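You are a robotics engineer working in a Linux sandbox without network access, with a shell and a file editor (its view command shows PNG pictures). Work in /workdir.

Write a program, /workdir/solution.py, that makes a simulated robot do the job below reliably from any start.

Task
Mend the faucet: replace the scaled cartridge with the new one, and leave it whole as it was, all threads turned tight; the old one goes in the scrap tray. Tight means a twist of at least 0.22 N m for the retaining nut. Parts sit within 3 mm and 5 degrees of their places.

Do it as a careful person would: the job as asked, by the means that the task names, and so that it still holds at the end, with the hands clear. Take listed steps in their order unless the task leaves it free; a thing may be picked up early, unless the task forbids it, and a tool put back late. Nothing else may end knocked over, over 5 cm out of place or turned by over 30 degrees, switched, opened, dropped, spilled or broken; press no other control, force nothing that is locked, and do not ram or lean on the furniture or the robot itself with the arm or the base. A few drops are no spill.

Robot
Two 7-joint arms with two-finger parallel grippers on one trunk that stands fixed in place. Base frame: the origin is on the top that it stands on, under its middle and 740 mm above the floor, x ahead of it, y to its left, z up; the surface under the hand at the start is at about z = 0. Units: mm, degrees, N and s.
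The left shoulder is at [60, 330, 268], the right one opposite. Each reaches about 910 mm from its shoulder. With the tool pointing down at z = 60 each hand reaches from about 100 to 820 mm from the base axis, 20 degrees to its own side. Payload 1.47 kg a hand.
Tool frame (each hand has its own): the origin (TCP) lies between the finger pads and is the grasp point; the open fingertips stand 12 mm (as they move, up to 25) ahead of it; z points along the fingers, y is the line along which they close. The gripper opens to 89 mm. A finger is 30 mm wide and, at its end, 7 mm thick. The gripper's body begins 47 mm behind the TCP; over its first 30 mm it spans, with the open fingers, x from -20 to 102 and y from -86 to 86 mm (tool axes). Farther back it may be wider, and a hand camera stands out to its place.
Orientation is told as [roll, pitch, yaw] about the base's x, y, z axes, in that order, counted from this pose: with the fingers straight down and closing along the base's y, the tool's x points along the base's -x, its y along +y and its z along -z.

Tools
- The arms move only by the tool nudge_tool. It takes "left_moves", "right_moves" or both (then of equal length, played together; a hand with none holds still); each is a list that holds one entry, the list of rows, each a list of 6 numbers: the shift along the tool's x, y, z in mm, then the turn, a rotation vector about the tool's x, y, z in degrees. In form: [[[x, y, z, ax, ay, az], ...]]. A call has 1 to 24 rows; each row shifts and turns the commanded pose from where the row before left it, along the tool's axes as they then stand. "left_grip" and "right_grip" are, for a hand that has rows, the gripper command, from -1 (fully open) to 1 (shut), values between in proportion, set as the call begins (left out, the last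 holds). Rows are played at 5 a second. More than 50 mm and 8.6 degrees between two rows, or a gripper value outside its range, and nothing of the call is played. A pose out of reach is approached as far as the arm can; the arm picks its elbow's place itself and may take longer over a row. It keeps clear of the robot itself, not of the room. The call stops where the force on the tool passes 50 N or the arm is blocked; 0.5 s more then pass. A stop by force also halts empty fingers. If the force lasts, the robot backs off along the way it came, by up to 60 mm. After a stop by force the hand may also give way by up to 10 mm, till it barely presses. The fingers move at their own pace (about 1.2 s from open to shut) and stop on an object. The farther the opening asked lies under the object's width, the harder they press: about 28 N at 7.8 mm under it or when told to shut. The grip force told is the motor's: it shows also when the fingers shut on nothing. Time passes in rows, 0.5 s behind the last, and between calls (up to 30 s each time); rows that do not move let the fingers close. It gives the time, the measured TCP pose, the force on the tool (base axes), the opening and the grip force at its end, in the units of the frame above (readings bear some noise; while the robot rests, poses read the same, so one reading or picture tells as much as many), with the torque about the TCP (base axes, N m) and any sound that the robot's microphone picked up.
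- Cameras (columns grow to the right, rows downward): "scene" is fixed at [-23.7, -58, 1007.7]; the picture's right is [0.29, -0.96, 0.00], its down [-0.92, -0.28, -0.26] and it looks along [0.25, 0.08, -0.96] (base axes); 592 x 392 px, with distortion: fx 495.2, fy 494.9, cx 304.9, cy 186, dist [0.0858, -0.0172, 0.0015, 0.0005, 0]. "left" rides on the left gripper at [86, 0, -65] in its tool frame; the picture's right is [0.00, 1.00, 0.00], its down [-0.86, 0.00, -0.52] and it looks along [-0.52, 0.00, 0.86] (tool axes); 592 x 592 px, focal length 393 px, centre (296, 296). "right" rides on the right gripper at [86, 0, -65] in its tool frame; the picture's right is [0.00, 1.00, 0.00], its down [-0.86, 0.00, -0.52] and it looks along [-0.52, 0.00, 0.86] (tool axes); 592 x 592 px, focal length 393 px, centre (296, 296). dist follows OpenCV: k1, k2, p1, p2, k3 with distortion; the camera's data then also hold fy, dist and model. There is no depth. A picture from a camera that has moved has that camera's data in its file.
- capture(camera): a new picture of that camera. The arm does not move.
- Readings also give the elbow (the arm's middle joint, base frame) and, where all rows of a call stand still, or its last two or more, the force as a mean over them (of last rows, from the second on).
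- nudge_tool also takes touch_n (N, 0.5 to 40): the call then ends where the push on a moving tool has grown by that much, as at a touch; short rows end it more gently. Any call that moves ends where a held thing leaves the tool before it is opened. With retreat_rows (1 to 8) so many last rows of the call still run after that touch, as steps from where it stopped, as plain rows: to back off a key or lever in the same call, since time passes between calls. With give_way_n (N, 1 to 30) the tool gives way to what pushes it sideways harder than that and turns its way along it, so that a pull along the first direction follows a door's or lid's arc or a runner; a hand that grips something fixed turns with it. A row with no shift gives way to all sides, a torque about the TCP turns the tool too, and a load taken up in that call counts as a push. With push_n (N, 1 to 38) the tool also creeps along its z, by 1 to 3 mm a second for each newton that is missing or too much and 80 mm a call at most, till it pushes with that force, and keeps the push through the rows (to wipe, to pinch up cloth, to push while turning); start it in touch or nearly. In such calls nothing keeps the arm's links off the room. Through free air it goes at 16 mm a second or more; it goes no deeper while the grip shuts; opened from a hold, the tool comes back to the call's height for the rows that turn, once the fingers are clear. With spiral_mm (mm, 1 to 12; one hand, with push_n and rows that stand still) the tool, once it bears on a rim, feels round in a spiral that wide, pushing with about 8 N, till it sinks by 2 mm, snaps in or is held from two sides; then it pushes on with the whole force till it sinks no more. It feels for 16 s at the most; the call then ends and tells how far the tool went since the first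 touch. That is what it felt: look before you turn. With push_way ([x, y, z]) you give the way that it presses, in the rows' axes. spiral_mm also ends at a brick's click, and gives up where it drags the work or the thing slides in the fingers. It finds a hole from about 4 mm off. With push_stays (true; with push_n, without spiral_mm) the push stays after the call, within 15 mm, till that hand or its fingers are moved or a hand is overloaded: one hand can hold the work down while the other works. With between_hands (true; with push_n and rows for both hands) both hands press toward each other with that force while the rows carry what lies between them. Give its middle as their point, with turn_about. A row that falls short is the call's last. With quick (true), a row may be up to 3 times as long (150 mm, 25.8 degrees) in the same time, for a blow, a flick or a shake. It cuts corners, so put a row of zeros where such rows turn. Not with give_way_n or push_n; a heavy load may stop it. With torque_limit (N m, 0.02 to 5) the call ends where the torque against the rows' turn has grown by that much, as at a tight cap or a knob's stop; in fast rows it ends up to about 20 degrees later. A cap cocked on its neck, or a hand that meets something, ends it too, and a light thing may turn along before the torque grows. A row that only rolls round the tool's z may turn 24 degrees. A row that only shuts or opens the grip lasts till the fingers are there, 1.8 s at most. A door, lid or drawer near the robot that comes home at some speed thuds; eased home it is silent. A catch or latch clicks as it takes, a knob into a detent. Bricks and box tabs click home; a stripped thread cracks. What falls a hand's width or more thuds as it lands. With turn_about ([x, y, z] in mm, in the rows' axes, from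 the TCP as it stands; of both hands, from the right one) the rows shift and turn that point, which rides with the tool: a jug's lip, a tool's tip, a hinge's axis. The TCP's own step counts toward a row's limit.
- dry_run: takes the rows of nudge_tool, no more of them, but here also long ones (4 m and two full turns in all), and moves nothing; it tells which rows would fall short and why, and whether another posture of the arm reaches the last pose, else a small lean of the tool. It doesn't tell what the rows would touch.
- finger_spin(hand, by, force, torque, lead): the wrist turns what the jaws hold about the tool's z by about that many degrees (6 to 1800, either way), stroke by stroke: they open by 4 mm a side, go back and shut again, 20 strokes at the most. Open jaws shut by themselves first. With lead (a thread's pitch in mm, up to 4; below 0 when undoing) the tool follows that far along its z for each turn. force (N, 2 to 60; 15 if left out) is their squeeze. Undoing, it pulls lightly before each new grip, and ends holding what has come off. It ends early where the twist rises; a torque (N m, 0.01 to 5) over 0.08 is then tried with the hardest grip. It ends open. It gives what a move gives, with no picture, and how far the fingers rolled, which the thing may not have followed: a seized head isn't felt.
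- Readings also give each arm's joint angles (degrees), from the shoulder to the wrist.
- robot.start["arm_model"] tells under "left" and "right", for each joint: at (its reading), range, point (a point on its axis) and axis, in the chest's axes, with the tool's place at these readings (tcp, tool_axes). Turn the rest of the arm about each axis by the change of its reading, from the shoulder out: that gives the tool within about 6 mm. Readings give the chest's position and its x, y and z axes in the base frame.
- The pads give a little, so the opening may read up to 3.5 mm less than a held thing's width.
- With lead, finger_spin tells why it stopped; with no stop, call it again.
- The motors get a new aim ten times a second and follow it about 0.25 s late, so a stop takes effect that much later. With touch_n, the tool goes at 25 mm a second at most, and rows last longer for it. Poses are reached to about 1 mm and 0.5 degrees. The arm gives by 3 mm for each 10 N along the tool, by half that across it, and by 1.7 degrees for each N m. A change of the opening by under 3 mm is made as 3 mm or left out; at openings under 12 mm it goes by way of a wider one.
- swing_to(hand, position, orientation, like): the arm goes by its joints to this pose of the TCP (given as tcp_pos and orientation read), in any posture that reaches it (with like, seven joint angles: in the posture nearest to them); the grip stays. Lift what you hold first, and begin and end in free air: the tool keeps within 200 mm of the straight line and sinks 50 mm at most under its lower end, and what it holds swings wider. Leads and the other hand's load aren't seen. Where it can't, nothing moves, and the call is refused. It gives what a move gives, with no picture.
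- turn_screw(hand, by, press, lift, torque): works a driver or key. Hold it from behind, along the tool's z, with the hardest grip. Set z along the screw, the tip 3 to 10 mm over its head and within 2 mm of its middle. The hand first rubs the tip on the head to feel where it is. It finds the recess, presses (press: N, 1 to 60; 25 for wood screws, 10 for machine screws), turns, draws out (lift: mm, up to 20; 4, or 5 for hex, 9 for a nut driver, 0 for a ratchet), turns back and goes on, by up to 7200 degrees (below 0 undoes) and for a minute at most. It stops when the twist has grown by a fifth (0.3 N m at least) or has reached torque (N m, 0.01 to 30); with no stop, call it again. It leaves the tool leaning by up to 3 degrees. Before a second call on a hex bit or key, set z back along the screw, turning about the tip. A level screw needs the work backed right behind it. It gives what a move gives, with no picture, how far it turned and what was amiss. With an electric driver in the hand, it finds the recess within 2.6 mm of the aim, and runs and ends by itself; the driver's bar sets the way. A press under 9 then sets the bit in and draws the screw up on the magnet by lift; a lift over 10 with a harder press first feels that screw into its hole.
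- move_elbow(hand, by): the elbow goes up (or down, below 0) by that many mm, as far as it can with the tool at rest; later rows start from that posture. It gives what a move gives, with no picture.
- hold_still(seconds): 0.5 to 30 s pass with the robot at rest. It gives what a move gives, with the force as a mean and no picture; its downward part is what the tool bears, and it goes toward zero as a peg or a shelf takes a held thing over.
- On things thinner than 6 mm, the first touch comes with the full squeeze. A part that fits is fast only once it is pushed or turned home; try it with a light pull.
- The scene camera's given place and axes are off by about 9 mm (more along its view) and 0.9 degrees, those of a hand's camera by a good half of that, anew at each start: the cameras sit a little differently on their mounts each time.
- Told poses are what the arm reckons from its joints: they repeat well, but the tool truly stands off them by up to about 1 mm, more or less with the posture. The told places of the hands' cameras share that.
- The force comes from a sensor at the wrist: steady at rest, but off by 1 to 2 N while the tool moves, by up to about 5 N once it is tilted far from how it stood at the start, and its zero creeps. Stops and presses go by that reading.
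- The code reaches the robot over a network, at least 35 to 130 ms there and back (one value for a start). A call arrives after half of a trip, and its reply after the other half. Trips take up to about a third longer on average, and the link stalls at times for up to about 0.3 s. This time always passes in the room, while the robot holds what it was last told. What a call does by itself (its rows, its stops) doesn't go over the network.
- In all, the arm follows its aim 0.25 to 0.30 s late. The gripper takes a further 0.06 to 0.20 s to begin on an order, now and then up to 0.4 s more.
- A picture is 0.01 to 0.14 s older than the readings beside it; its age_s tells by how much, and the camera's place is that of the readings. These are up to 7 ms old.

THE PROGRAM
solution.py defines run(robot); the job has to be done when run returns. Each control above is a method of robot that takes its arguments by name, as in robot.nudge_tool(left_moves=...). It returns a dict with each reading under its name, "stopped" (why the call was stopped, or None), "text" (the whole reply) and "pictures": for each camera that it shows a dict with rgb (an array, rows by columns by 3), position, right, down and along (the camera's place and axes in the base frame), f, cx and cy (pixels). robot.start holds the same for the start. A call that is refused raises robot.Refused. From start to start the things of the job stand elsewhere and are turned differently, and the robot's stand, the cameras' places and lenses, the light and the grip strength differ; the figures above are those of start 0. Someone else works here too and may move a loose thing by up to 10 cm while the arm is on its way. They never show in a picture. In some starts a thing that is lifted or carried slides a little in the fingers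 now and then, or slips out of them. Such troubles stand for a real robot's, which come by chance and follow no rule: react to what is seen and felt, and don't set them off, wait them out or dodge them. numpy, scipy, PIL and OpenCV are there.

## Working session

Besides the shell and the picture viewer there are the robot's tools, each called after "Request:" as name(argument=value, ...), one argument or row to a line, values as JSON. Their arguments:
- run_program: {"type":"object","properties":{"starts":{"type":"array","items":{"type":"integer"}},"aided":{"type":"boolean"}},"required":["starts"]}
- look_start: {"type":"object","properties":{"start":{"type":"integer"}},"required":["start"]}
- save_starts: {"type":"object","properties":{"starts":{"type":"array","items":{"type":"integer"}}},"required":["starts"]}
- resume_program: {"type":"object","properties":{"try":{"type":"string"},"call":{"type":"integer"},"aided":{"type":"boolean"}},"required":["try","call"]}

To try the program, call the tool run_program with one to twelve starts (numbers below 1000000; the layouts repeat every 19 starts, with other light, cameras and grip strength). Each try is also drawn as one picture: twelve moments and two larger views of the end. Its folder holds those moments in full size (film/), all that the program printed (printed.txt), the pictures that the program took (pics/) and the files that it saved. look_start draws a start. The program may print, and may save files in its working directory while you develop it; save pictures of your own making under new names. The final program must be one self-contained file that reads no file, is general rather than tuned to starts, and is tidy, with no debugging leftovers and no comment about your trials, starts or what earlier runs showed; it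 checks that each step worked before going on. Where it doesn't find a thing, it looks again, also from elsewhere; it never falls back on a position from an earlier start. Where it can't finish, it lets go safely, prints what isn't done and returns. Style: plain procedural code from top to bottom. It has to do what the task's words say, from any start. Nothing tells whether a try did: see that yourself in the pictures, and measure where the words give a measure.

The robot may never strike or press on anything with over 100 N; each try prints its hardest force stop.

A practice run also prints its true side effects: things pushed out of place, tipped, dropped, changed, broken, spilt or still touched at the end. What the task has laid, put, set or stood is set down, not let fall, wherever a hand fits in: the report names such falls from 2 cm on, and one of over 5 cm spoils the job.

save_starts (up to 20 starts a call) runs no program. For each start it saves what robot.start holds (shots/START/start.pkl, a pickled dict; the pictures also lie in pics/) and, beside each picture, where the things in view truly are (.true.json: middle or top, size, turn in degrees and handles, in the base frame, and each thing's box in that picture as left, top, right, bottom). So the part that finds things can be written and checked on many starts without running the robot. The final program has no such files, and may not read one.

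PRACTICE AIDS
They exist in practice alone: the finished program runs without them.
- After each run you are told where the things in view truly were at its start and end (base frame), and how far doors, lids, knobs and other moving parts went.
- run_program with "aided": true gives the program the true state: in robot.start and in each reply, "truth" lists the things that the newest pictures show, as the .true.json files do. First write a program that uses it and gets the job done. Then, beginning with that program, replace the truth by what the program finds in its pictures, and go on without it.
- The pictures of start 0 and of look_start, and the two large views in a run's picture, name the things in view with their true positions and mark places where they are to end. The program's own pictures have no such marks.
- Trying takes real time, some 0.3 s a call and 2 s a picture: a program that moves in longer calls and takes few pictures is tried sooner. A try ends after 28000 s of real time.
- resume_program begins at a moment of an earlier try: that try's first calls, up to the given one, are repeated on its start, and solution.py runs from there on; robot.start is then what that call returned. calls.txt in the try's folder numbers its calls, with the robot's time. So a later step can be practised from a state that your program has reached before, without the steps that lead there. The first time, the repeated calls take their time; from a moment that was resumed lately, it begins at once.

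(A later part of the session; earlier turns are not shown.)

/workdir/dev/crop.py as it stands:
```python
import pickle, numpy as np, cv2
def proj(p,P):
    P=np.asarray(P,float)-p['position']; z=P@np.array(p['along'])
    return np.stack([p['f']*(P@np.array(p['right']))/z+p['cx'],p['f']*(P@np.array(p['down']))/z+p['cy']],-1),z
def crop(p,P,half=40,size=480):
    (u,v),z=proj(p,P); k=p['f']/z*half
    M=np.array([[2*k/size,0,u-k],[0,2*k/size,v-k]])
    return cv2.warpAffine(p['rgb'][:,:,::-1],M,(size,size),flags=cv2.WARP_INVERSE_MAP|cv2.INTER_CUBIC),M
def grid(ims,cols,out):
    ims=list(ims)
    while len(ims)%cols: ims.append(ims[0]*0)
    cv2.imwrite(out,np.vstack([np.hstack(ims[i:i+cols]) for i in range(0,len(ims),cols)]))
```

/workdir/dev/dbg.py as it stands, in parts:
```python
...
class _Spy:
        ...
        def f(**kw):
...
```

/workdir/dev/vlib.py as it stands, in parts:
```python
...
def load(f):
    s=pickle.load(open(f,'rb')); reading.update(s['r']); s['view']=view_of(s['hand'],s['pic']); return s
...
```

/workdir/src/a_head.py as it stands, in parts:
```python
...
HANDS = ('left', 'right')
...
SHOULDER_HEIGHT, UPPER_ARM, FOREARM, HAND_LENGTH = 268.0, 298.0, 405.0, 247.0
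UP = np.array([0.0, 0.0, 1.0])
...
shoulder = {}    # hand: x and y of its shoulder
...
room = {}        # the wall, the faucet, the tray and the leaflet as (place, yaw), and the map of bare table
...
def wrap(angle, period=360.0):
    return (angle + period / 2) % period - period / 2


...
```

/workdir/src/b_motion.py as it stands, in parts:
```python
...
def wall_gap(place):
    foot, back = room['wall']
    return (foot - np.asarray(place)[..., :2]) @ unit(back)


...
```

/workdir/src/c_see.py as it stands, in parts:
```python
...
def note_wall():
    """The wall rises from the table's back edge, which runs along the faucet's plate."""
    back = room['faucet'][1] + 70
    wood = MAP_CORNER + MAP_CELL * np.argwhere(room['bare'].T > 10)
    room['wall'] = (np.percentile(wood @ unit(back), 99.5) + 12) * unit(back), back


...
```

```bash
cd /workdir && cat src/c_match.py src/c_shapes.py src/c_see.py
```

```text
# ---------------------------------------------------------------- matching shapes to pictures
# A shape is a list of convex solids, each given as (corners, colour). It is matched by the
# direction of its visible edges and by the colour within its solids.

EDGE_BINS = 12
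MAP_SCALE = 120
COLOURS = ['red', 'blue', 'brass', 'dark', 'grey', 'wood']


def disc(radius, *heights, corners=24):
    return np.array([(*(radius * unit(360 * k / corners)), z) for k in range(corners) for z in heights])


def box(xs, ys, zs):
    return np.array([(x, y, z) for x in xs for y in ys for z in zs], float)


def sculpt(solids, spacing):
    """Samples the edges and the insides of the solids."""
    samples, hulls = [], []
    for index, (corners, colour) in enumerate(solids):
        hull = ConvexHull(corners)
        hulls.append(np.unique(hull.equations.round(5), axis=0))
        normals, size = hull.equations[:, :3], np.median(np.ptp(corners, axis=0))
        for facet, neighbours in enumerate(hull.neighbors):
            for opposite, neighbour in enumerate(neighbours):
                if neighbour > facet and normals[facet] @ normals[neighbour] < 0.999:
                    a, b = corners[np.delete(hull.simplices[facet], opposite)]
                    count = max(1, round(np.linalg.norm(b - a) / spacing))
                    samples += [(a + (k + 0.5) / count * (b - a), (b - a) / count, normals[facet], normals[neighbour],
                                 -1, -1, size) for k in range(count)]
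        if colour:
            shares = np.random.default_rng(0).dirichlet(np.full(len(corners), 2 / len(corners)), 24)
            samples += [(point, UP, UP, -UP, COLOURS.index(colour), index, size) for point in shares @ corners]
    names = ('points', 'steps', 'face', 'other face', 'colour', 'solid', 'size')
    return dict(zip(names, map(np.array, zip(*samples))), hulls=hulls)


def in_sight(shape, eye):
    """Which samples show from the eye, given in the shape's own frame."""
    rays = eye - shape['points']
    rays /= np.linalg.norm(rays, axis=1)[:, None]
    crease = (shape['face'] * shape['other face']).sum(1) < 0.7
    shows = crease | ((shape['face'] * rays).sum(1) * (shape['other face'] * rays).sum(1) < 0)
    for index, planes in enumerate(shape['hulls']):
        rates = rays @ planes[:, :3].T + 1e-9
        spans = -(shape['points'] @ planes[:, :3].T + planes[:, 3]) / rates
        chord = np.where(rates > 0, spans, np.inf).min(1) - np.where(rates < 0, spans, 0).max(1).clip(0)
        shows &= (chord < 0.05) | (shape['solid'] == index)
    return shows


def camera_of(picture, error):
    """The camera's place and its projection matrix, with its mounting error (shift, turn) taken in."""
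    axes = np.array([picture['right'], picture['down'], picture['along']])
    eye = picture['position'] + error[:3] @ axes
    lens = np.array([[picture['f'], 0, picture['cx'] - 0.5], [0, picture['f'], picture['cy'] - 0.5], [0, 0, 1]])
    return eye, lens @ Rotation.from_rotvec(error[3:], degrees=True).as_matrix() @ axes


def camera_in(view):
    return camera_of(view['picture'], mounting[view['hand']])


def project(camera, points):
    eye, matrix = camera
    rays = (points - eye) @ matrix.T
    return rays[..., :2] / np.maximum(rays[..., 2:], 1)


def feature_maps(rgb):
    """For each edge direction and each colour, a map from -1 (against) to 1 (for)."""
    image = np.log(cv2.GaussianBlur(rgb.astype(np.float32), (0, 0), 0.7) + 15)
    dx, dy = (cv2.Sobel(image, -1, *order, scale=0.125) for order in ((1, 0), (0, 1)))
    energy = (dx ** 2 + dy ** 2).sum(2)
    weight = 1 / (np.sqrt(energy) + 0.08) / (np.sqrt(energy) + 0.02)
    even, odd = (dy ** 2 - dx ** 2).sum(2) * weight, -2 * (dx * dy).sum(2) * weight
    for cos, sin in unit(np.arange(EDGE_BINS) * 360 / EDGE_BINS).astype(np.float32):
        yield even * cos + odd * sin
    red, green, blue = cv2.split(image)
    rosy, yellow = red - green, green - blue
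    woody = (yellow > 0.12) & (yellow < 0.6) & (np.abs(rosy - 0.4 * yellow) < 0.15)
    usual_yellow, usual_light = (np.median(each[woody]) if woody.any() else 0 for each in (yellow, green))
    warmth = (rosy + yellow) / max(1.5 * usual_yellow, 0.3)
    tints = [(rosy - 0.7 * yellow - 0.2) / 0.15, (-0.25 - rosy - yellow) / 0.15, (yellow - usual_yellow - 0.2) / 0.12,
             (usual_light - green - 0.6) / 0.3, (0.55 - np.abs(warmth)) / 0.15,
             np.minimum((warmth - 0.55) / 0.15, (0.2 - np.abs(rosy - 0.4 * yellow)) / 0.05)]
    for tint in tints:
        yield np.clip(tint, -1, 1).astype(np.float32)


def view_of(hand, picture):
    """The picture's feature maps from fine to coarse, blank where the fingers or their load hide the room."""
    camera = camera_of(picture, mounting[hand])
    place, axes = measured(hand)
    free = np.zeros(picture['rgb'].shape[:2], np.uint8)
    free[2:-2, 2:-2] = 1
    opening = reading[hand + '_grip_width']
    hulls = [load_balls(*held[hand])[:, :3]] if hand in held else []
    for side in (-1, 1):
        finger = box((-18, 18), side * (opening / 2 + np.array([-3, 14])), fingertips(opening) + np.array([3, -50]))
        hulls.append(np.r_[finger, [(0, side * (opening / 2 + 45), -45)]])
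    for hull in hulls:
        cv2.fillConvexPoly(free, cv2.convexHull(project(camera, place + hull @ axes.T).astype(np.int32)), 0)
    levels = [[] for _ in range(5)]
    for feature in feature_maps(picture['rgb']):
        feature = MAP_SCALE * feature * free
        for level in levels:
            level.append(np.pad(np.rint(feature[1:-1, 1:-1]).astype(np.int8), 1))
            feature = cv2.pyrDown(feature)
    return dict(hand=hand, picture=picture, levels=[np.array(level) for level in levels])


def rate(view, shape, places, yaw, foot, coarseness):
    """How well the shape matches the view at each of the places, which lie close together."""
    eye, matrix = camera = camera_in(view)
    origin = np.r_[places.mean(0), foot]
    turn = Rotation.from_euler('z', yaw, degrees=True).as_matrix()
    shows = in_sight(shape, (eye - origin) @ turn) & (shape['size'] > coarseness)
    points, colours = origin + shape['points'][shows] @ turn.T, shape['colour'][shows]
    steps = project(camera, points + shape['steps'][shows] @ turn.T) - project(camera, points)
    channels = np.where(colours < 0, np.rint(bearing(steps) * EDGE_BINS / 180).astype(int) % EDGE_BINS,
                        EDGE_BINS + colours)
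    lengths = np.linalg.norm(steps, axis=1) * (colours < 0)
    counts = np.bincount(colours + 1)[colours + 1]
    weights = lengths / max(lengths.sum(), 1e-9) + (colours >= 0) * 0.2 / np.maximum(counts, 10)
    rays = (points - eye) @ matrix.T
    level = int(np.clip(np.log2(coarseness * view['picture']['f'] / max(rays[:, 2].mean(), 1)), 0, 4))
    maps = view['levels'][level]
    rays = rays.T.astype(np.float32)[:, None] + (matrix[:, :2] @ (places - origin[:2]).T).astype(np.float32)[..., None]
    scale = 1 / 2 ** level / np.maximum(rays[2], 1)
    columns = np.clip(rays[0] * scale + 0.5, 0, maps.shape[2] - 1).astype(np.int32)
    rows = np.clip(rays[1] * scale + 0.5, 0, maps.shape[1] - 1).astype(np.int32)
    values = maps.take((channels * maps.shape[1] + rows) * maps.shape[2] + columns)
    return values @ weights / max(weights.sum(), 1) / MAP_SCALE


def grid(middle, reach, step):
    offsets = step * np.arange(-(reach // step), reach // step + 1)
    return middle + np.stack(np.meshgrid(offsets, offsets), -1).reshape(-1, 2)


def scan(views, shape, places, yaws, foot, step):
    """The best score at each place and the yaw that gives it."""
    scores = np.zeros((len(yaws), len(places)))
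    _, tiles = np.unique((places - places.min(0)) // max(90, 12 * step), axis=0, return_inverse=True)
    for tile in range(tiles.max() + 1):
        inside = tiles.ravel() == tile
        for row, yaw in zip(scores, yaws):
            row[inside] = np.mean([rate(view, shape, places[inside], yaw, foot, step) for view in views], 0)
    return scores.max(0), np.asarray(yaws, float)[scores.argmax(0)]


def fit(views, shape, foot, places, yaws, step, finest=0.2, tries=3):
    """The best (score, place, yaw) of the shape, from a scan over the places, refined step by step."""
    scores, best_yaws = scan(views, shape, places, yaws, foot, step)
    results = []
    for _ in range(tries):
        best = scores.argmax()
        place, yaw = places[best], best_yaws[best]
        scores[distance(places, place) < 4 * step] = -9
        size, swing = step, yaws[1] - yaws[0] if len(yaws) > 1 else 0
        while size > finest:
            size, swing = size / 2, swing / 2
            near = grid(place, 3 * size, size)
            near_scores, near_yaws = scan(views, shape, near, np.unique(yaw + swing * np.arange(-2, 3)), foot, size)
            score, place, yaw = (each[near_scores.argmax()] for each in (near_scores, near, near_yaws))
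        results.append((score, place, yaw))
    return max(results, key=lambda result: result[0])


# ---------------------------------------------------------------- what the things look like

MARKS = [(box((-1.6, 1.6), (-3.6, -0.4), (24, 24.2)), 'red'), (box((-1.6, 1.6), (0.4, 3.6), (24, 24.2)), 'blue')]
KEY = [(box((17.4, 20.5), (-2, 2), (0, 34)), 'red')]
STEM = [(box((-4.5, 4.5), (-4.5, 4.5), (56, 74)), None)]
SOLIDS = {
    'lever': [(disc(20.8, 0, 21), None), (np.r_[disc(20.8, 21), disc(19.3, 24)], 'grey'),
              (box((20, 88), (-7, 7), (13, 22)), None), (disc(6.3, -0.2, 0), 'dark')] + MARKS,
    'dome': [(np.r_[disc(22.5, 0, 9), disc(20.5, 14.5), disc(16, 17.8)], 'grey'),
             (disc(12.3, 17.8, 18), 'dark'), (disc(19, -0.2, 0), None)],
    'nut': [(disc(18.5, 10, 21.8, corners=6), 'brass'), (disc(17, 0.2, 10), 'brass'),
            (disc(11.8, 21.8, 22), 'dark'), (disc(11.5, 0, 0.2), 'dark')],
    'new cartridge': [(disc(17.5, 0, 34), 'blue'), (disc(11, 34, 56), 'grey')] + STEM,
    'old cartridge': [(disc(17.5, 0, 34), None), (disc(11, 34, 56), None)] + STEM,
    'marks': MARKS,
    'key': KEY,
    'screw': [(disc(3.7, 0, 1, corners=12), 'grey')],
    'faucet': [(disc(20, 107, 131, corners=12), 'grey'), (box((20, 88), (-7, 7), (120, 129)), 'grey'),
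               (disc(23.5, 19, 106, corners=12), None),
               (np.r_[box([23], (-8, 8), (55, 65)), box([130], (-8, 8), (80, 90))], None),
               (box((-87, 87), (-57, 57), (0, 19)) @ Rotation.from_euler('z', 20, degrees=True).as_matrix(), None)],
    'tray': [(box((-62.5, 62.5), (-47.5, 47.5), (0, 24)), 'red')],
    'leaflet': [(np.r_[box((0, 193), (-210, 210), [0]), box([153], (-210, 210), [265])], 'grey')],
}
SHAPES = {name: sculpt(solids, {'faucet': 16, 'tray': 10, 'leaflet': 16}.get(name, 3)) for name, solids in SOLIDS.items()}


def lies(name):
    """The ways in which the part rests on a table with its middle over the origin; the first is upright."""
    kind = name.split()[-1]
    middle = PARTS[kind]['height'] / 2 * UP
    results = []
    for form in [dict(PARTS[kind], angles=(0, 0, 0), pinch=(0, 0, 0))] + TIPPED[kind]:
        turn = Rotation.from_euler('xyz', form['angles'], degrees=True)
        lowest = min(turn.apply(corners)[:, 2].min() for corners, _ in SOLIDS[name])
        origin = np.r_[-turn.apply(middle)[:2], -lowest]
        solids = [(origin + turn.apply(corners), colour) for corners, colour in SOLIDS[name]]
        lopsided = kind == 'lever' or abs(turn.apply(UP)[2]) < 0.5
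        results.append(dict(form, origin=origin, axes=turn.as_matrix(), offset=(origin + turn.apply(form['pinch']))[:2],
                            shape=sculpt(solids, 3), bounds=[(corners.min(0), corners.max(0)) for corners, _ in solids],
                            yaws=range(0, 360, 12) if lopsided else range(0, 60, 15) if kind == 'nut' else [0]))
    return results


LIES = {name: lies(name) for name in ('lever', 'dome', 'nut', 'new cartridge', 'old cartridge')}


def lie_of(part):
    return LIES[part['name']][part['tip']]


# ---------------------------------------------------------------- finding things

def look(hand):
    return view_of(hand, robot.capture(camera=hand)['pictures'][hand])


def overview(spread):
    """Views straight down from high up, three by each hand. Taken again, they show only what has changed."""
    views = []
    for hand in HANDS:
        retire(other(hand))
        place = lookout(hand) + (0, spread * SIDE[hand], 0)
        if not parts:
            go(hand, [shifted(hand, max(0, 400 - aim[hand][0][2]) * UP)])
        for roll in (-90, 0, 90):
            travel(hand, (place, outward(hand, place) + SIDE[hand] * roll, 31))
            view = look(hand)
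            first = first_views.setdefault((hand, spread, roll), view)
            if first is not view:
                view['levels'] = [np.int16(now) - then for now, then in zip(view['levels'], first['levels'])]
            views.append(view)
    return views


def best_score(views, shape, place, yaw, foot):
    """The score in the view that shows the shape best."""
    return max(scan([view], shape, grid(place, 9, 1.5), [yaw], foot, 1.5)[0].max() for view in views)


def table(step):
    places = grid(np.array([300.0, 0.0]), 560, step)
    return places[np.abs(places[:, 0] - 300) < 380]


def in_the_open(places):
    """Leaves out the places at the robot's feet and behind the leaflet's front."""
    middle, back = room['leaflet']
    depth, across = turned(places - middle, -back).T
    at_feet = np.min([distance(places, foot) for foot in [np.zeros(2), *shoulder.values()]], 0) < 65
    return places[~at_feet & ((depth < -8) | (np.abs(across) > 215 + 0.3 * depth))]


def map_table(views):
    """Notes how far the bare wood reaches round each place, and the leaflet as the gap that it leaves in it."""
    columns, rows = np.meshgrid(*map(np.arange, MAP_SIZE))
    places = MAP_CORNER + MAP_CELL * np.dstack([columns, rows])
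    wood = np.max([cv2.remap(np.float32(view['levels'][2][EDGE_BINS + COLOURS.index('wood')]),
                             np.float32(project(camera_in(view), np.dstack([places, 0 * rows])) / 4),
                             None, cv2.INTER_LINEAR) for view in views], 0)
    wood = cv2.medianBlur(np.uint8(wood > 0.2 * MAP_SCALE), 3)
    wood[(0, -1), :] = wood[:, (0, -1)] = 0
    room['bare'] = MAP_CELL * cv2.distanceTransform(wood, cv2.DIST_L2, 5)
    fits = []
    for back in range(-110, 111, 2):
        depth, across = turned(grid(np.zeros(2), 60 * MAP_CELL, MAP_CELL), -back).T
        inside = (depth > 0) & (depth < 150) & (np.abs(across) < 210)
        margin = (depth > -25) & (depth < 150) & (np.abs(across) < 240) & ~inside
        pattern = (margin / margin.sum() - inside / inside.sum()).reshape(121, 121)
        scores = cv2.filter2D(np.float32(wood), -1, pattern, borderType=cv2.BORDER_CONSTANT).ravel()
        fits.append((scores.max(), places.reshape(-1, 2)[scores.argmax()], back))
    _, place, back = max(fits, key=lambda result: result[0])
    room['leaflet'] = fit(views, SHAPES['leaflet'], 0, grid(place, 42, 6), back + np.arange(-2, 3, 2), 6, finest=2)[1:]


def note_wall():
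    """The wall rises from the table's back edge, which runs along the faucet's plate."""
    back = room['faucet'][1] + 70
    wood = MAP_CORNER + MAP_CELL * np.argwhere(room['bare'].T > 10)
    room['wall'] = (np.percentile(wood @ unit(back), 99.5) + 12) * unit(back), back


def seated_yaw(kind):
    """A cartridge's key points away from the spout, the lever along it."""
    return room['faucet'][1] + (180 if kind == 'cartridge' else 0)


def note_part(name, place, fitted):
    kind = name.split()[-1]
    parts[name] = dict(name=name, kind=kind, place=place, yaw=seated_yaw(kind), foot=PARTS[kind]['seat'] * fitted,
                       tip=0, fitted=fitted, lost=not fitted, fallen=False, missed=[])


def survey():
    """Finds the leaflet, the faucet, the tray, the new cartridge and the wall; gives the views."""
    wanted = [('faucet', 13, range(0, 360, 12)), ('tray', 20, range(0, 180, 20)), ('new cartridge', 7, [0])]
    views = []
    for spread in (0, 160):
        views += overview(spread)
        map_table(views)
        while wanted:
            name, step, yaws = wanted[0]
            _, place, yaw = fit(views, SHAPES[name], 0, in_the_open(table(step)), yaws, step, finest=2)
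            if best_score(views, SHAPES[name], place, yaw, 0) < 0.3:
                break
            room[wanted.pop(0)[0]] = place, yaw
        if not wanted:
            break
    else:
        raise Trouble(f'the {wanted[0][0]} is not to be seen')
    note_wall()
    note_part('new cartridge', room.pop('new cartridge')[0], fitted=False)
    for name in ('lever', 'dome', 'nut', 'old cartridge'):
        note_part(name, room['faucet'][0], fitted=True)
    return views


def calibrate(views):
    """Finds the cameras' mounting errors and the faucet's axis from the lever's marks and the plate's screws."""
    place, yaw = room['faucet']
    names = ['marks'] + 4 * ['screw']
    spots = place + turned([(0, 0), (75, 45), (75, -45), (-75, 45), (-75, -45)], yaw - 20)
    feet, tops = [PARTS['lever']['seat']] + 4 * [PLATE_TOP], [131.1] + 4 * [PLATE_TOP + 1]
    sightings = []
    for view in views:
        for index, name in enumerate(names):
            score, spot, _ = fit([view], SHAPES[name], feet[index], grid(spots[index], 20, 1), [yaw], 1, 0.1, tries=1)
            if score > 0.55:
                sightings.append((view, index, project(camera_in(view), np.r_[spot, tops[index]])))

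    def misses(unknown):
        errors = dict(zip(HANDS, unknown[:12].reshape(2, 6)))
        points = np.c_[spots + unknown[12:].reshape(-1, 2), tops]
        pixels = [project(camera_of(view['picture'], errors[view['hand']]), points[index]) - pixel
                  for view, index, pixel in sightings]
        return np.r_[np.ravel(pixels), unknown[:12] / np.tile(np.repeat([8, 0.8], 3), 2)]

    rough = least_squares(misses, np.zeros(22), loss='soft_l1')
    result = least_squares(misses, rough.x, loss='cauchy')
    agree = np.linalg.norm(result.fun[:-12].reshape(-1, 2), axis=1) < 2
    if sum(good and index == 0 for good, (_, index, _) in zip(agree, sightings)) < 3:
        return False
    mounting.update(zip(HANDS, result.x[:12].reshape(2, 6)))
    axis = place + result.x[12:14]
    yaws = yaw + np.arange(-6, 6, 0.25)
    room['faucet'] = axis, scan(views[-4:], SHAPES['lever'], axis[None], yaws, feet[0], 0.5)[1][0]
    return True


def centre_on_faucet(hand, views):
    """Looks at the whole faucet from all round, and notes the parts in it."""
    for height in (184, 215):
        place = np.r_[room['faucet'][0], height]
        first = np.sign(wrist_roll(hand, *stop_of(aim[hand])[:2])) or 1
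        for roll in (105, 35, -35, -105):
            travel(hand, (place, outward(hand, place) + first * roll, 0))
            views.append(look(hand))
        if calibrate(views):
            for part in parts.values():
                if part['fitted']:
                    note_part(part['name'], room['faucet'][0], fitted=True)
            return
    raise Trouble("the faucet's axis can not be made out")


def views_round(hand, place):
    """Up to three views of the place from different sides."""
    views, sides = [], []
    blocks = obstacles()
    for each in (hand, other(hand)):
        balls = np.r_[hand_balls(FULLY_OPEN), load_balls(*held[each])] if each in held else hand_balls(FULLY_OPEN)
        headings = sorted(range(0, 360, 15), key=lambda heading: abs(wrap(heading - stop_of(aim[each])[1])))
        for tilt, heading in [(tilt, heading) for tilt in (0, 15, 31) for heading in headings]:
            axes = tool_axes(heading, tilt)
            stop = np.r_[place, 20] - axes @ MID_VIEW, heading, tilt
            if (len(views) < 3 and other(each) not in held and all(abs(wrap(heading - side)) > 85 for side in sides)
                    and clearance(balls, stop[0], axes, blocks) > 25 and abs(wrist_roll(each, *stop[:2])) < 130
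                    and 220 < elbow_room(each, stop) < 700 and in_reach(each, [stop])):
                retire(other(each))
                with suppress(Stuck):
                    travel(each, stop, None if each in held else FULLY_OPEN)
                    views.append(look(each))
                    sides.append(heading)
    return views


def ground(places):
    """The height of what bears a part at each of the places."""
    (faucet, faucet_yaw), (tray, tray_yaw) = room['faucet'], room['tray']
    on_plate = (np.abs(turned(places - faucet, 20 - faucet_yaw)) < (87, 57)).all(-1)
    in_tray = (np.abs(turned(places - tray, -tray_yaw)) < (62, 47)).all(-1)
    return np.where(on_plate, PLATE_TOP, np.where(in_tray, TRAY_FLOOR, 0))


def find(views, part, places, sure):
    """Notes where and how the part lies among the places. False where the views don't show it.

    Away from where the part is expected, the match has to reach the score that is given as sure."""
    places = in_the_open(places)
    for each in parts.values():
        if each is not part:
            places = places[distance(places, each['place']) > 20]
    if not views or not len(places):
        return False
    feet = ground(places)
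    fits = [(*fit(views, lie['shape'], foot, places[feet == foot], lie['yaws'], 5, finest=0.6), foot, tip)
            for tip, lie in enumerate(LIES[part['name']]) for foot in np.unique(feet)]
    _, place, yaw, foot, tip = max(fits, key=lambda result: result[0])
    least = 0.28 if distance(place, part['place']) < 20 else sure
    if best_score(views, LIES[part['name']][tip]['shape'], place, yaw, foot) < least:
        return False
    part.update(place=place, foot=foot, tip=tip, fitted=False)
    if len(lie_of(part)['yaws']) > 1:
        part['yaw'] = yaw
    return True


def find_key(views, part):
    """Notes which way an upright cartridge's key points. False where the views don't show it."""
    score, yaw = max(np.ravel(scan([view], SHAPES['key'], part['place'][None], range(0, 360, 3), part['foot'], 1)).tolist()
                     for view in views)
    if score > 0.44:
        part['yaw'] = yaw
    return score > 0.44


def search(hand, part):
    """Looks for a loose part round its last known place, then all over the table."""
    reach = 200
    for attempt in range(3):
        views = views_round(hand, part['place'])
        if find(views, part, grid(part['place'], reach, 5), 0.55):
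            if part['kind'] != 'cartridge' or part['tip'] or find_key(views, part):
                part['lost'] = False
                return
        elif attempt < 2:
            reach = 30 if find(overview(160 * attempt), part, table(5), 0.3) else 200
    raise Trouble(f'the {part["name"]} is not to be found')


def sight(hand, part):
    """Makes the part's place and yaw exact from just above it. False where it is not there."""
    if part['tip'] or part['fitted'] and part['kind'] != 'nut':
        return True
    views, shape = [look(hand)], lie_of(part)['shape']
    if part['fitted']:
        part['yaw'] += wrap(scan(views, shape, part['place'][None], range(60), part['foot'], 1)[1][0] - part['yaw'], 60)
        return True
    yaws = part['yaw'] + (np.arange(-30, 31, 10) if len(lie_of(part)['yaws']) > 1 else np.zeros(1))
    score, place, yaw = fit(views, shape, part['foot'], grid(part['place'], 30, 2), yaws, 2, tries=1)
    if score < 0.33:
        return False
    moved, part['place'] = distance(place, part['place']) > 8, place
    if part['kind'] == 'cartridge':
        return find_key(views, part) or not moved
    part['yaw'] = yaw
    return True


def find_tray(views):
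    if not views:
        return False
    _, place, yaw = fit(views, SHAPES['tray'], 0, grid(room['tray'][0], 130, 10), range(0, 180, 12), 10, finest=1)
    if best_score(views, SHAPES['tray'], place, yaw, 0) < 0.3:
        return False
    room['tray'] = place, yaw
    return True


def lever_error(hand):
    """By how much the fitted lever points off its first direction, as seen from above."""
    place, yaw = room['faucet']
    yaws = yaw + np.arange(-20, 20, 0.25)
    return scan([look(hand)], SHAPES['lever'], place[None], yaws, PARTS['lever']['seat'], 0.5)[1][0] - yaw
```

```bash
cd /workdir && cat dev/fk.py dev/p1.py dev/x2.py dev/dbg.py; ls; ls tries 2>/dev/null | tail -30
```

```text
exec(open('/workdir/dev/vlib.py').read())
import re,ast
AM=pickle.load(open('/workdir/shots/0/start.pkl','rb'))['arm_model']
def fk(hand,q):
    m=AM[hand]; P=np.array(m['point']+[m['tcp']],float); A=np.array(m['axis'],float)
    for j in range(7):
        R=Rotation.from_rotvec(A[j]*(q[j]-m['at'][j]),degrees=True).as_matrix()
        P[j+1:]=(P[j+1:]-P[j])@R.T+P[j]; A[j+1:]=A[j+1:]@R.T
    return P+[0,0,267.8],A
def states(d):
    L=open(d+'/log.txt').read().split('\n')
    for i,l in enumerate(L):
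        m=re.match(r'(\d+) t\d+ (\S+) ([lr]) (\[.*?\]) o (\[.*?\]).* q (\[.*?\])',l)
        if m: yield int(m[1]),m[2],{'l':'left','r':'right'}[m[3]],np.array(ast.literal_eval(m[4])),ast.literal_eval(m[6]),(L[i+1] if 'leant' in L[i+1] else '')
def wall_of(d):
    s=pickle.load(open(sorted(glob.glob(d+'/p*.pkl'))[-1],'rb')); r=s['room']
    n=45*round(wrap(r['faucet'][1]+70)/45); rows,cols=np.nonzero(r['bare']>12)
    dep=(MAP_CORNER+MAP_CELL*np.c_[cols,rows])@unit(n)
    return n,r['faucet'][0]@unit(n),np.percentile(dep,[99,99.9,100])+12
def swivel(hand,P):
    u=P[4]-P[1]; u/=np.linalg.norm(u); v=UP-u*u[2]; v/=np.linalg.norm(v); w=np.cross(u,v); e=P[3]-P[1]
    return np.degrees(np.arctan2(e@w,e@v))
exec(open('/workdir/dev/vlib.py').read())
s=load('runs/026_start137/p19_sight.pkl'); room.update(s['room'])
shoulder.update(left=np.array([60.,330]),right=np.array([60.,-330])); note_wall()
for n in LIES: note_part(n, room['faucet'][0], True)
for name in ('lever','dome','nut','new cartridge'):
  for tip in range(1,len(LIES[name])):
    part=parts[name]; part['tip']=tip
    for giver in ('left','right'):
      for g in fitting_grips(giver,part)[:2]:
        held.clear(); held[giver]=part,g
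        try: taking,(shift,turn),(place,axes)=plan_passing(giver)
        except Trouble as e: print(name,tip,giver,g['turn'],e); continue
        gaps=[(distance_matrix(hand_balls(g[w])[:, :3], shift + hand_balls(taking[w])[:, :3] @ turn.T) - hand_balls(g[w])[:, 3:] - hand_balls(taking[w])[:, 3]).min().round(1) for w in ('width','opening')]
        ang=[round(np.degrees(Rotation.from_matrix(pose_of(easy_stop(h,place))[1].T@a).magnitude())) for h,a in ((giver,axes),(other(giver),axes@turn))]
        print(name,tip,giver[0],g['turn'],'take',taking['turn'],'gaps',*gaps,'shift',shift.round(),'at',place,'z',axes[:,2].round(1),(axes@turn)[:,2].round(1),ang)
    part['tip']=0

def run(r):
    global robot
    robot = _Spy(r); reading.update(r.start)
    for hand in HANDS:
        aim[hand] = measured(hand); mounting[hand] = np.zeros(6)
    shoulder.update(left=np.array([60., 330]), right=np.array([60., -330]))
    h = 'left'; robot.h = h
    def dry():
        for name, stop in dict(back=backed_off(stop_of(aim[h]), 50), up=shifted(h, 60 * UP), out=shifted(h, np.r_[50 * unit(outward(h, aim[h][0])), 30])).items():
            log('  ', name, robot.r.dry_run(**moves(h, path(h, [stop], 20)))['text'][:260])
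    log('elbow', reading[h + '_elbow']); dry()
    for by in (200, 200, -60, -100):
        try:
            reading.update(robot.move_elbow(hand=h, by=by)); log('elbow', by, reading[h + '_elbow']); dry()
        except robot.Refused as e: log('refused', e)


import pickle, sys, traceback, time
_N = [0]
def log(*a):
    with open('log.txt', 'a') as f: print(*a, file=f)
def _stack():
    return [x.name for x in traceback.extract_stack()[:-2] if x.filename == __file__ and x.name not in ('run', 'play', 'go', '<genexpr>', '<lambda>', 'shift_part', 'w', 'f')]
def _p(p): return (p['name'], p['place'].round(1).tolist(), round(float(p['yaw'])), float(p['foot']), p['tip'])
def _wrap(name):
    g = globals()[name]
    def w(*a, **k):
        t = time.process_time(); r = g(*a, **k)
        log('   ##', name, r if isinstance(r, (bool, np.bool_)) else round(float(r), 2) if name in ('best_score', 'lever_error') else '', [_p(x) for x in a if isinstance(x, dict) and 'fitted' in x] or '',
            {k: (v[0].round(1).tolist(), round(float(v[1]), 1)) for k, v in room.items() if k != 'bare'} if name in ('survey', 'calibrate', 'find_tray') else '',
            {h: m.round(1).tolist() for h, m in mounting.items()} if name == 'calibrate' else '', 'cpu %.1f' % (time.process_time() - t))
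        return r
    globals()[name] = w
for _n in ('survey', 'calibrate', 'find', 'find_key', 'sight', 'find_tray', 'best_score', 'grasp', 'lever_error'): _wrap(_n)
class _Spy:
    def __init__(s, r): s.r = r; s.start = r.start; s.Refused = r.Refused; s.n = 0
    def __getattr__(s, k):
        def f(**kw):
            st = _stack()
            try: r = getattr(s.r, k)(**kw)
            except s.r.Refused as e:
                log('REFUSED', k, e); raise
            s.n += 1
            if k == 'capture':
                _N[0] += 1; cam = kw['camera']; name = st[-2] if len(st) > 1 else 'x'
                pickle.dump(dict(pic=r['pictures'][cam], hand=cam, r={k: v for k, v in reading.items() if k not in ('pictures', 'truth')}, truth=r.get('truth'),
                     parts={k: dict(v) for k, v in parts.items()}, room={k: v for k, v in room.items()}, mounting=dict(mounting), held={h: (p['name'], g) for h, (p, g) in held.items()}), open(f'p{_N[0]:02d}_{name}.pkl', 'wb'))
                log(s.n, '   snap', _N[0], name, [(o['name'], o['centre'][:2], o['foot_top_z'][0], o['yaw'], o['tilt']) for o in r.get('truth') or [] if 'centre' in o and o['name'] not in ('leaflet', 'scrap tray')] if name not in ('overview', 'centre_on_faucet') else '')
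                return r
            if k == 'dry_run':
                if 'fall short' in r['text']: log(s.n, '   dry', '/'.join(x for x in st if x not in ('can_follow',))[-40:], r['text'][:150].replace('\n', ' '))
                return r
            h = kw.get('hand') or ('left' if 'left_moves' in kw else 'right' if 'right_moves' in kw else s.h); s.h = h
            o = {a: b for a, b in kw.items() if 'moves' not in a and a not in ('push_way', 'hand', 'seconds', 'position', 'orientation', 'like')}
            if k == 'hold_still': log(s.n, '     T', r[h + '_ft_torque'][2], r[h + '_grip_width']); return r
            log(s.n, 't%.0f' % r['time'], '/'.join(st[-3:]), h[0], r[h + '_tcp_pos'], 'o', r[h + '_orientation'], 'F', r[h + '_force'], 'Tz', r[h + '_ft_torque'][2], 'w', r[h + '_grip_width'], 'q', [int(v) for v in r[h + '_joint angles']], 'eg', int(wall_gap(r[h + '_elbow'])), {a.replace(h + '_', ''): round(b, 2) for a, b in o.items()} or '')
            for l in r['text'].split('\n'):
                if not l.startswith(('time', 'left_', 'right_', 'chest', 'left joints', 'right joints')): log('   >>', l[:200])
            return r
        return f
_run = run
def run(r):
    _run(_Spy(r))
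build.sh
dev
pics
runs
shots
solution.py
src
start0
```

```bash
cd /workdir && python3 -c "
import pickle,numpy as np
np.set_printoptions(precision=2,suppress=True,linewidth=160)
s=pickle.load(open('shots/0/start.pkl','rb'))
for h in ('left','right'):
    m=s['arm_model'][h]
    print(h, m.keys())
    for k,v in m.items(): print(k, np.array(v) if not isinstance(v,dict) else v)
print([k for k in s])
"
```

```text
left dict_keys(['at', 'range', 'point', 'axis', 'slides', 'tcp', 'tool_axes'])
at [  53.34  -23.71  -16.62  118.07   -6.66   84.8  -141.38]
range [[-175.  175.]
 [-116.  118.]
 [-175.  175.]
 [  -3.  181.]
 [-175.  175.]
 [ -95.  178.]
 [-175.  175.]]
point [[ 60.  330.    0. ]
 [ 60.  330.    0. ]
 [-10.4 424.5 268.3]
 [ 29.2 396.6 288.5]
 [306.6 186.1 334.1]
 [306.6 186.1 334.1]
 [365.9 138.7 237.1]]
axis [[ 0.    0.   -1.  ]
 [ 0.8   0.6   0.  ]
 [ 0.24 -0.32 -0.92]
 [ 0.61  0.78 -0.12]
 [-0.78  0.62  0.09]
 [ 0.62  0.78  0.  ]
 [-0.   -0.    1.  ]]
slides [False False False False False False False]
tcp [366.  138.7  87.3]
tool_axes [[-1.  0. -0.]
 [ 0.  1.  0.]
 [ 0.  0. -1.]]
right dict_keys(['at', 'range', 'point', 'axis', 'slides', 'tcp', 'tool_axes'])
at [  78.54  -34.95  -45.65  122.96  -24.4    83.59 -138.64]
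range [[-175.  175.]
 [-116.  118.]
 [-175.  175.]
 [  -3.  181.]
 [-175.  175.]
 [ -95.  178.]
 [-175.  175.]]
point [[  60.  -330.     0. ]
 [  60.  -330.     0. ]
 [  26.7 -494.5  240.2]
 [  69.4 -472.5  261.2]
 [ 351.7 -266.1  293.8]
 [ 351.7 -266.1  293.8]
 [ 408.9 -215.8  196.9]]
axis [[ 0.    0.    1.  ]
 [-0.98  0.2   0.  ]
 [-0.11 -0.56  0.82]
 [-0.57  0.71  0.41]
 [ 0.75  0.66 -0.11]
 [-0.66  0.75 -0.  ]
 [ 0.    0.   -1.  ]]
slides [False False False False False False False]
tcp [ 409.2 -215.8   47.1]
tool_axes [[-1. -0. -0.]
 [-0.  1.  0.]
 [ 0.  0. -1.]]
['stopped', 'text', 'time', 'left_tcp_pos', 'left_orientation', 'left_force', 'left_ft_torque', 'left_grip_width', 'left_finger_force', 'left_joint angles', 'left_elbow', 'right_tcp_pos', 'right_orientation', 'right_force', 'right_ft_torque', 'right_grip_width', 'right_finger_force', 'right_joint angles', 'right_elbow', 'chest position', 'chest axes', 'pictures', 'arm_model']
```

```bash
cd /workdir && ls runs | awk -F_ '{print $1}' | sort | uniq -c | tail -15; cat dev/vlib.py | head -30; cat > /tmp/w.py <<'E'
exec(open('/workdir/dev/vlib.py').read())
shoulder.update(left=np.array([60.,330]),right=np.array([60.,-330]))
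seen={}
for d in sorted(glob.glob('/workdir/runs/0[23]*_start*'),reverse=True):
    n=int(d.split('start')[1]); f=sorted(glob.glob(d+'/p*.pkl'))
    if len(f)<12 or n%19 in seen: continue
    s=pickle.load(open(f[11],'rb')); room.update(s['room'])
    if 'leaflet' not in room or 'faucet' not in room: continue
    note_wall(); 
    seen[n%19]=(n, round(wrap(room['wall'][1])), int(np.linalg.norm(room['wall'][0])), [int(wall_gap(shoulder[h])) for h in HANDS], room['faucet'][0].round().tolist(), int(wall_gap(room['faucet'][0])), room['leaflet'][0].round().tolist(), round(wrap(room['leaflet'][1])), int(wall_gap(room['leaflet'][0])))
for k in sorted(seen): print(k,*seen[k])
E
python3 /tmp/w.py
```

```text
      1 021
      1 022
      1 023
     12 024
      1 025
     12 026
      1 027
     12 028
     12 029
      1 030
      1 032
     12 033
      2 034
      1 035
     12 036
import sys,glob,pickle,time,os
sys.path.insert(0,'/workdir/dev')
from scipy.spatial import ConvexHull
from scipy.optimize import least_squares
for n in ('a_head','b_motion','d_room','c_match','c_shapes','c_see','e_job'):
    if os.path.exists(f'/workdir/src/{n}.py'): exec(compile(open(f'/workdir/src/{n}.py').read(),n,'exec'))
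mounting.update({h:np.zeros(6) for h in HANDS})
import crop as CR
TN = {'lever': 'faucet lever', 'dome': 'dome cover', 'nut': 'retaining nut', 'old cartridge': 'scaled cartridge', 'new cartridge': 'cartridge'}
def tpose(name,T):
    o=next((o for o in T if o['name']==TN[name]),None)
    if o is None: return None
    c = np.array(o['centre'][:2], float); yaw = o['yaw']
    if name == 'lever': c = c - 33.5 * unit(yaw)
    if 'cartridge' in name: c = c + 1.0 * unit(yaw); yaw += 180
    return c, yaw, o['foot_top_z'][0]
def load(f):
    s=pickle.load(open(f,'rb')); reading.update(s['r']); s['view']=view_of(s['hand'],s['pic']); return s
def overlay(view,shape,place,yaw,foot,half=40,size=400,zc=12,label=''):
    cam=camera_of(view['picture'],mounting[view['hand']]); o=np.r_[place,foot]
    R=Rotation.from_euler('z',yaw,degrees=True).as_matrix(); sh=in_sight(shape,(cam[0]-o)@R)
    c=project(cam,o+zc*UP); k=393*half/((o+zc*UP-cam[0])@cam[1][2]); s=2*k/size
    im=cv2.warpAffine(view['picture']['rgb'][:,:,::-1],np.array([[s,0,c[0]-k],[0,s,c[1]-k]]),(size,size),flags=cv2.WARP_INVERSE_MAP|cv2.INTER_CUBIC)
    for p,col in zip((project(cam,o+shape['points'][sh]@R.T)-c+k)/s,shape['colour'][sh]):
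        if col<0: cv2.circle(im,(int(round(p[0])),int(round(p[1]))),1,(0,255,0),-1)
    cv2.putText(im,label,(3,14),0,0.45,(0,0,255),1)
    return im
0 152 0 682 [622, 621] [204.0, -1.0] 477 [436.0, 80.0] 2 246
1 153 0 679 [622, 616] [202.0, 100.0] 477 [402.0, 78.0] -10 277
2 154 -44 540 [728, 266] [285.0, 210.0] 484 [440.0, 143.0] -54 326
3 155 46 540 [263, 733] [286.0, -210.0] 490 [545.0, -110.0] 48 237
4 156 1 688 [624, 633] [253.0, -149.0] 437 [378.0, -176.0] 4 313
5 138 0 677 [620, 615] [203.0, 99.0] 476 [405.0, 203.0] -10 274
6 139 45 542 [265, 734] [286.0, -211.0] 491 [418.0, -35.0] 33 272
7 159 44 548 [276, 735] [215.0, -139.0] 490 [361.0, -94.0] 30 354
8 160 45 546 [271, 736] [213.0, -139.0] 492 [301.0, -50.0] 48 367
9 161 45 538 [262, 731] [285.0, -209.0] 486 [469.0, -157.0] 42 320
10 162 45 545 [268, 737] [284.0, -209.0] 494 [392.0, -104.0] 52 342
11 163 45 547 [270, 739] [215.0, -140.0] 495 [304.0, -36.0] 46 358
12 164 0 677 [620, 614] [204.0, 101.0] 474 [459.0, 38.0] 4 218
13 165 0 682 [621, 624] [254.0, -51.0] 429 [458.0, -152.0] 15 225
14 166 45 545 [270, 736] [284.0, -210.0] 493 [356.0, -110.0] 52 371
15 167 46 545 [266, 739] [215.0, -139.0] 494 [309.0, -65.0] 45 376
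16 168 0 673 [614, 611] [254.0, -1.0] 419 [474.0, 21.0] 12 198
17 169 46 543 [266, 736] [214.0, -139.0] 492 [412.0, -127.0] 53 345
18 151 0 679 [616, 622] [253.0, -0.0] 426 [442.0, -52.0] -9 237
```

```bash
cd /workdir && cp -r src dev/bak/src_036 && cat dev/ed.py && python3 - <<'E'
import pickle,numpy as np,glob
from scipy.spatial.transform import Rotation
np.set_printoptions(precision=4,suppress=True,linewidth=160)
for f in sorted(glob.glob('shots/*/start.pkl'))[:30:6]:
    s=pickle.load(open(f,'rb'))
    for h in ('left','right'):
        print(f,h,s[h+'_orientation'],np.array(s['arm_model'][h]['tool_axes']).ravel(), s['arm_model'][h]['axis'][3], s[h+'_tcp_pos'])
E
grep -n "swing_to\|retire" runs/036_start161/log.txt | head -8; grep -n "pass_over" runs/036_start161/log.txt | cut -c1-220 | awk 'NR%6==1' | head -30
```

```text
def sub(f,a,b,c=1):
    s=open(f).read(); assert a in s,(f,a); open(f,'w').write(s.replace(a,b) if c==0 else s.replace(a,b,c))
def between(f,a,b,new):
    s=open(f).read(); i=s.index(a); j=s.index(b,i+1) if b else len(s); open(f,'w').write(s[:i]+new+s[j:])
A,B,C,D,E=['/workdir/src/'+n for n in ('a_head.py','b_motion.py','c_see.py','d_room.py','e_job.py')]
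shots/0/start.pkl left [0.0, 0.0, -0.1] [-1.      0.0008 -0.0002  0.0008  1.      0.0005  0.0002  0.0005 -1.    ] [0.6123, 0.7822, -0.1151] [366.1, 138.5, 355.2]
shots/0/start.pkl right [0.0, -0.1, 0.0] [-1.     -0.001  -0.002  -0.001   1.      0.0003  0.002   0.0003 -1.    ] [-0.5687, 0.7133, 0.4096] [409.1, -216.0, 315.1]
shots/13/start.pkl left [0.0, 0.1, 0.0] [-1.     -0.0003  0.0016 -0.0003  1.      0.0002 -0.0016  0.0002 -1.    ] [0.6177, 0.7862, -0.017] [382.5, 82.1, 305.1]
shots/13/start.pkl right [0.1, -0.1, 0.1] [-1.     -0.0016 -0.0019 -0.0016  1.      0.0021  0.0019  0.0021 -1.    ] [-0.6036, 0.6486, 0.4637] [372.5, -275.0, 345.8]
shots/19/start.pkl left [0.1, 0.0, 0.1] [-1.     -0.002  -0.0003 -0.002   1.      0.0009  0.0003  0.0009 -1.    ] [0.6154, 0.7865, -0.0523] [377.0, 108.8, 412.4]
shots/19/start.pkl right [0.0, 0.0, 0.0] [-1.     -0.0001 -0.0001 -0.0001  1.     -0.0002  0.0001 -0.0002 -1.    ] [-0.6285, 0.7433, 0.229] [349.0, -177.9, 328.5]
shots/333331/start.pkl left [0.0, 0.0, 0.0] [-1.     -0.0001 -0.0007 -0.0001  1.     -0.0004  0.0007 -0.0004 -1.    ] [0.8138, 0.581, 0.0086] [318.4, -37.4, 415.9]
shots/333331/start.pkl right [0.0, 0.2, 0.1] [-1.     -0.0019  0.003  -0.0019  1.      0.0007 -0.003   0.0007 -1.    ] [0.4611, 0.8594, -0.2211] [399.5, -415.4, 393.1]
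shots/5/start.pkl left [0.0, 0.0, -0.1] [-1.      0.0007  0.0001  0.0007  1.     -0.0001 -0.0001 -0.0001 -1.    ] [-0.4761, 0.8227, 0.3106] [406.7, 424.8, 313.0]
shots/5/start.pkl right [0.0, 0.0, 0.0] [-1.     -0.0002  0.     -0.0002  1.      0.0001  0.      0.0001 -1.    ] [-0.6525, 0.7577, -0.0105] [389.2, -42.8, 324.5]
1:1 t1 survey/overview/retire r [399.9, -499.8, 412.4] o [0.2, 0.0, 0.0] F [0.0, 0.3, -0.1] Tz 0.0 w 88.9 q [-63, -19, 28, 103, 9, 94, 144] eg 1442 
2:2 t4 survey/overview/retire r [292.8, -446.5, 599.6] o [-0.1, 0.1, 93.4] F [0.1, 0.1, -0.2] Tz 0.0 w 88.9 q [-43, -15, 10, 64, 3, 130, 55] eg 1454 
3:3 t5 survey/overview/retire r [292.5, -445.8, 599.8] o [0.0, 0.0, 93.3] F [-0.4, 0.6, -0.3] Tz 0.0 w 88.9 q [-25, -15, 0, 64, 0, 130, 60] eg 1463 
11:14 t17 survey/overview/retire l [260.3, 109.5, 449.9] o [0.1, 31.0, -137.8] F [-0.3, 0.2, 0.0] Tz 0.01 w 88.9 q [-36, -72, 40, 109, 24, 104, 43] eg 1634 
12:15 t19 survey/overview/retire l [237.6, 140.2, 600.1] o [0.1, 0.4, -167.1] F [0.0, -0.4, -0.6] Tz 0.01 w 88.9 q [-32, -26, 37, 62, 22, 136, 31] eg 1500 
13:16 t21 survey/overview/retire l [237.8, 140.3, 599.8] o [0.1, 0.0, -166.9] F [0.0, 0.1, -0.1] Tz 0.01 w 88.9 q [43, -15, 1, 64, 0, 130, 59] eg 1459 
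73:81 t134 overview/retire/travel r [259.4, -109.8, 449.1] o [0.0, 0.2, 168.0] F [0.0, 0.2, -0.1] Tz 0.01 w 88.9 q [-16, -41, 33, 105, 23, 109, 30] eg 784 
74:82 t135 search/overview/retire r [259.4, -110.0, 449.0] o [0.0, 0.2, 167.9] F [-0.1, 0.2, -0.2] Tz 0.01 w 88.9 q [-16, -41, 33, 105, 23, 109, 30] eg 785 
820:857 t1179 pass_over/travel r [271.2, -201.3, 402.0] o [-0.3, 49.0, -111.6] F [-0.6, 0.2, -1.0] Tz -0.05 w 16.1 q [7, -70, -9, 151, 35, 78, -67] eg 942 
826:864 t1188 pass_over/travel l [265.8, -40.5, 430.6] o [-0.4, 59.8, 119.5] F [-0.4, 0.1, -0.5] Tz 0.13 w 62.4 q [45, -48, 15, 151, 31, 17, -22] eg 269 {'grip': -0.41}
834:870 t1195 pass_over/glide l [266.1, -41.1, 430.2] o [67.6, 74.3, 162.8] F [-0.1, 0.3, -0.6] Tz 0.06 w 62.4 q [54, -45, -3, 152, 102, 33, -97] eg 224 {'by': 200}
843:876 t1200 pass_over/glide l [266.1, -87.5, 429.7] o [88.7, 73.9, 178.6] F [-0.2, 0.6, -0.6] Tz 0.08 w 62.4 q [57, -34, -5, 147, 114, 42, -109] eg 226 
852:882 t1206 pass_over/ease_to/glide l [265.3, -119.4, 429.7] o [88.8, 73.9, 178.7] F [-0.3, 0.6, -0.6] Tz 0.08 w 62.4 q [57, -28, -2, 143, 119, 41, -112] eg 236 {'touch_n': 8}
858:888 t1214 pass_over/glide r [279.6, -259.9, 478.9] o [-90.7, 73.8, 179.2] F [-0.5, 0.3, 0.2] Tz -0.04 w 35.1 q [24, -61, -45, 146, 51, 88, -76] eg 972 
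866:894 t1220 pass_over/glide l [266.2, -40.5, 429.7] o [88.7, 73.9, 178.6] F [-0.4, 0.5, -0.9] Tz 0.11 w 41.6 q [54, -43, -9, 153, 105, 43, -103] eg 221 {'by': 200}
875:900 t1225 pass_over/glide l [265.9, -40.2, 430.2] o [-0.1, 59.7, 119.9] F [-0.8, 0.2, -1.9] Tz 0.18 w 41.6 q [30, -52, 27, 148, 54, 25, -38] eg 331 
```

```bash
cd /workdir && cat > /tmp/plan.py <<'E'
MEETING = np.array([300.0, 0.0, 560.0])
GIVING, TAKING = np.array([20, -5, -10, 105, 95, 95, 0]), np.array([55, -20, 0, 85, 0, 65, 0])
def arm_at(hand, joints):
    """The places of the arm's joints and of the TCP, and the tool's axes, at these joint angles."""
    model = arms[hand]
    points, axes = np.array(model['point'] + [model['tcp']]) + SHOULDER_HEIGHT * UP, np.array(model['tool_axes']).T
    turns = Rotation.from_rotvec(np.array(model['axis']) * (joints - model['at'])[:, None], degrees=True).as_matrix()
    for joint in range(6, -1, -1):
        points[joint:] = (points[joint:] - points[joint]) @ turns[joint].T + points[joint]
        axes = turns[joint] @ axes
    return points, axes
E
cat > /tmp/t.py <<'E'
exec(open('/workdir/dev/vlib.py').read()); exec(open('/tmp/plan.py').read())
np.set_printoptions(precision=2,suppress=True,linewidth=160)
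arms=pickle.load(open('/workdir/shots/0/start.pkl','rb'))['arm_model']
for h in HANDS:
  for q in (TAKING,TAKING+[0,0,0,0,0,0,90],GIVING,GIVING*[1,1,1,1,-1,1,1],GIVING*[1,1,-1,1,1,1,1], np.array([55,-15,0,65,0,130,0])):
    p,a=arm_at(h,q); print(h,q,'tcp',p[-1].round(),'z',a[:,2],'x',a[:,0],'el',p[3].round(),'wr',p[4].round(),p[6].round())
E
python3 /tmp/t.py
```

```text
left [ 55 -20   0  85   0  65   0] tcp [327. -51. 676.] z [ 0.44 -0.63 -0.64] x [ 0.37 -0.53  0.77] el [ 31. 372. 561.] wr [190. 144. 776.] [261.  43. 772.]
left [ 55 -20   0  85   0  65  90] tcp [326. -51. 676.] z [ 0.44 -0.63 -0.64] x [0.82 0.57 0.  ] el [ 31. 372. 561.] wr [190. 144. 776.] [261.  43. 772.]
left [ 20  -5 -10 105  95  95   0] tcp [445.  11. 597.] z [-0.24 -0.96  0.12] x [ 0.95 -0.26 -0.17] el [ 87. 330. 564.] wr [433. 269. 581.] [482. 156. 580.]
left [ 20  -5 -10 105 -95  95   0] tcp [533. 507. 589.] z [0.1  0.99 0.09] x [ 0.98 -0.09 -0.17] el [ 87. 330. 564.] wr [433. 269. 581.] [518. 358. 576.]
left [ 20  -5  10 105  95  95   0] tcp [ 309. -109.  589.] z [-0.56 -0.83  0.09] x [ 0.81 -0.56 -0.17] el [ 81. 313. 564.] wr [385. 137. 581.] [392.  14. 576.]
left [ 55 -15   0  65   0 130   0] tcp [211. 114. 597.] z [ 0.  0. -1.] x [ 0.57 -0.82  0.  ] el [ 46. 351. 565.] wr [167. 177. 844.] [211. 114. 747.]
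right [ 55 -20   0  85   0  65   0] tcp [326.  51. 676.] z [ 0.44  0.63 -0.64] x [0.37 0.53 0.77] el [  31. -372.  561.] wr [ 190. -144.  776.] [261. -43. 772.]
right [ 55 -20   0  85   0  65  90] tcp [327.  51. 676.] z [ 0.44  0.63 -0.64] x [ 0.82 -0.57 -0.  ] el [  31. -372.  561.] wr [ 190. -144.  776.] [261. -43. 772.]
right [ 20  -5 -10 105  95  95   0] tcp [446. -11. 597.] z [-0.24  0.96  0.12] x [ 0.95  0.26 -0.17] el [  87. -330.  564.] wr [ 433. -269.  581.] [ 482. -156.  579.]
right [ 20  -5 -10 105 -95  95   0] tcp [ 533. -507.  589.] z [ 0.1  -0.99  0.09] x [ 0.98  0.09 -0.17] el [  87. -330.  564.] wr [ 433. -269.  581.] [ 518. -358.  576.]
right [ 20  -5  10 105  95  95   0] tcp [309. 110. 589.] z [-0.56  0.83  0.09] x [ 0.81  0.56 -0.17] el [  81. -313.  564.] wr [ 385. -137.  581.] [392. -14. 576.]
right [ 55 -15   0  65   0 130   0] tcp [ 211. -114.  597.] z [-0.  0. -1.] x [ 0.57  0.82 -0.  ] el [  46. -351.  565.] wr [ 167. -176.  844.] [ 211. -114.  747.]
```

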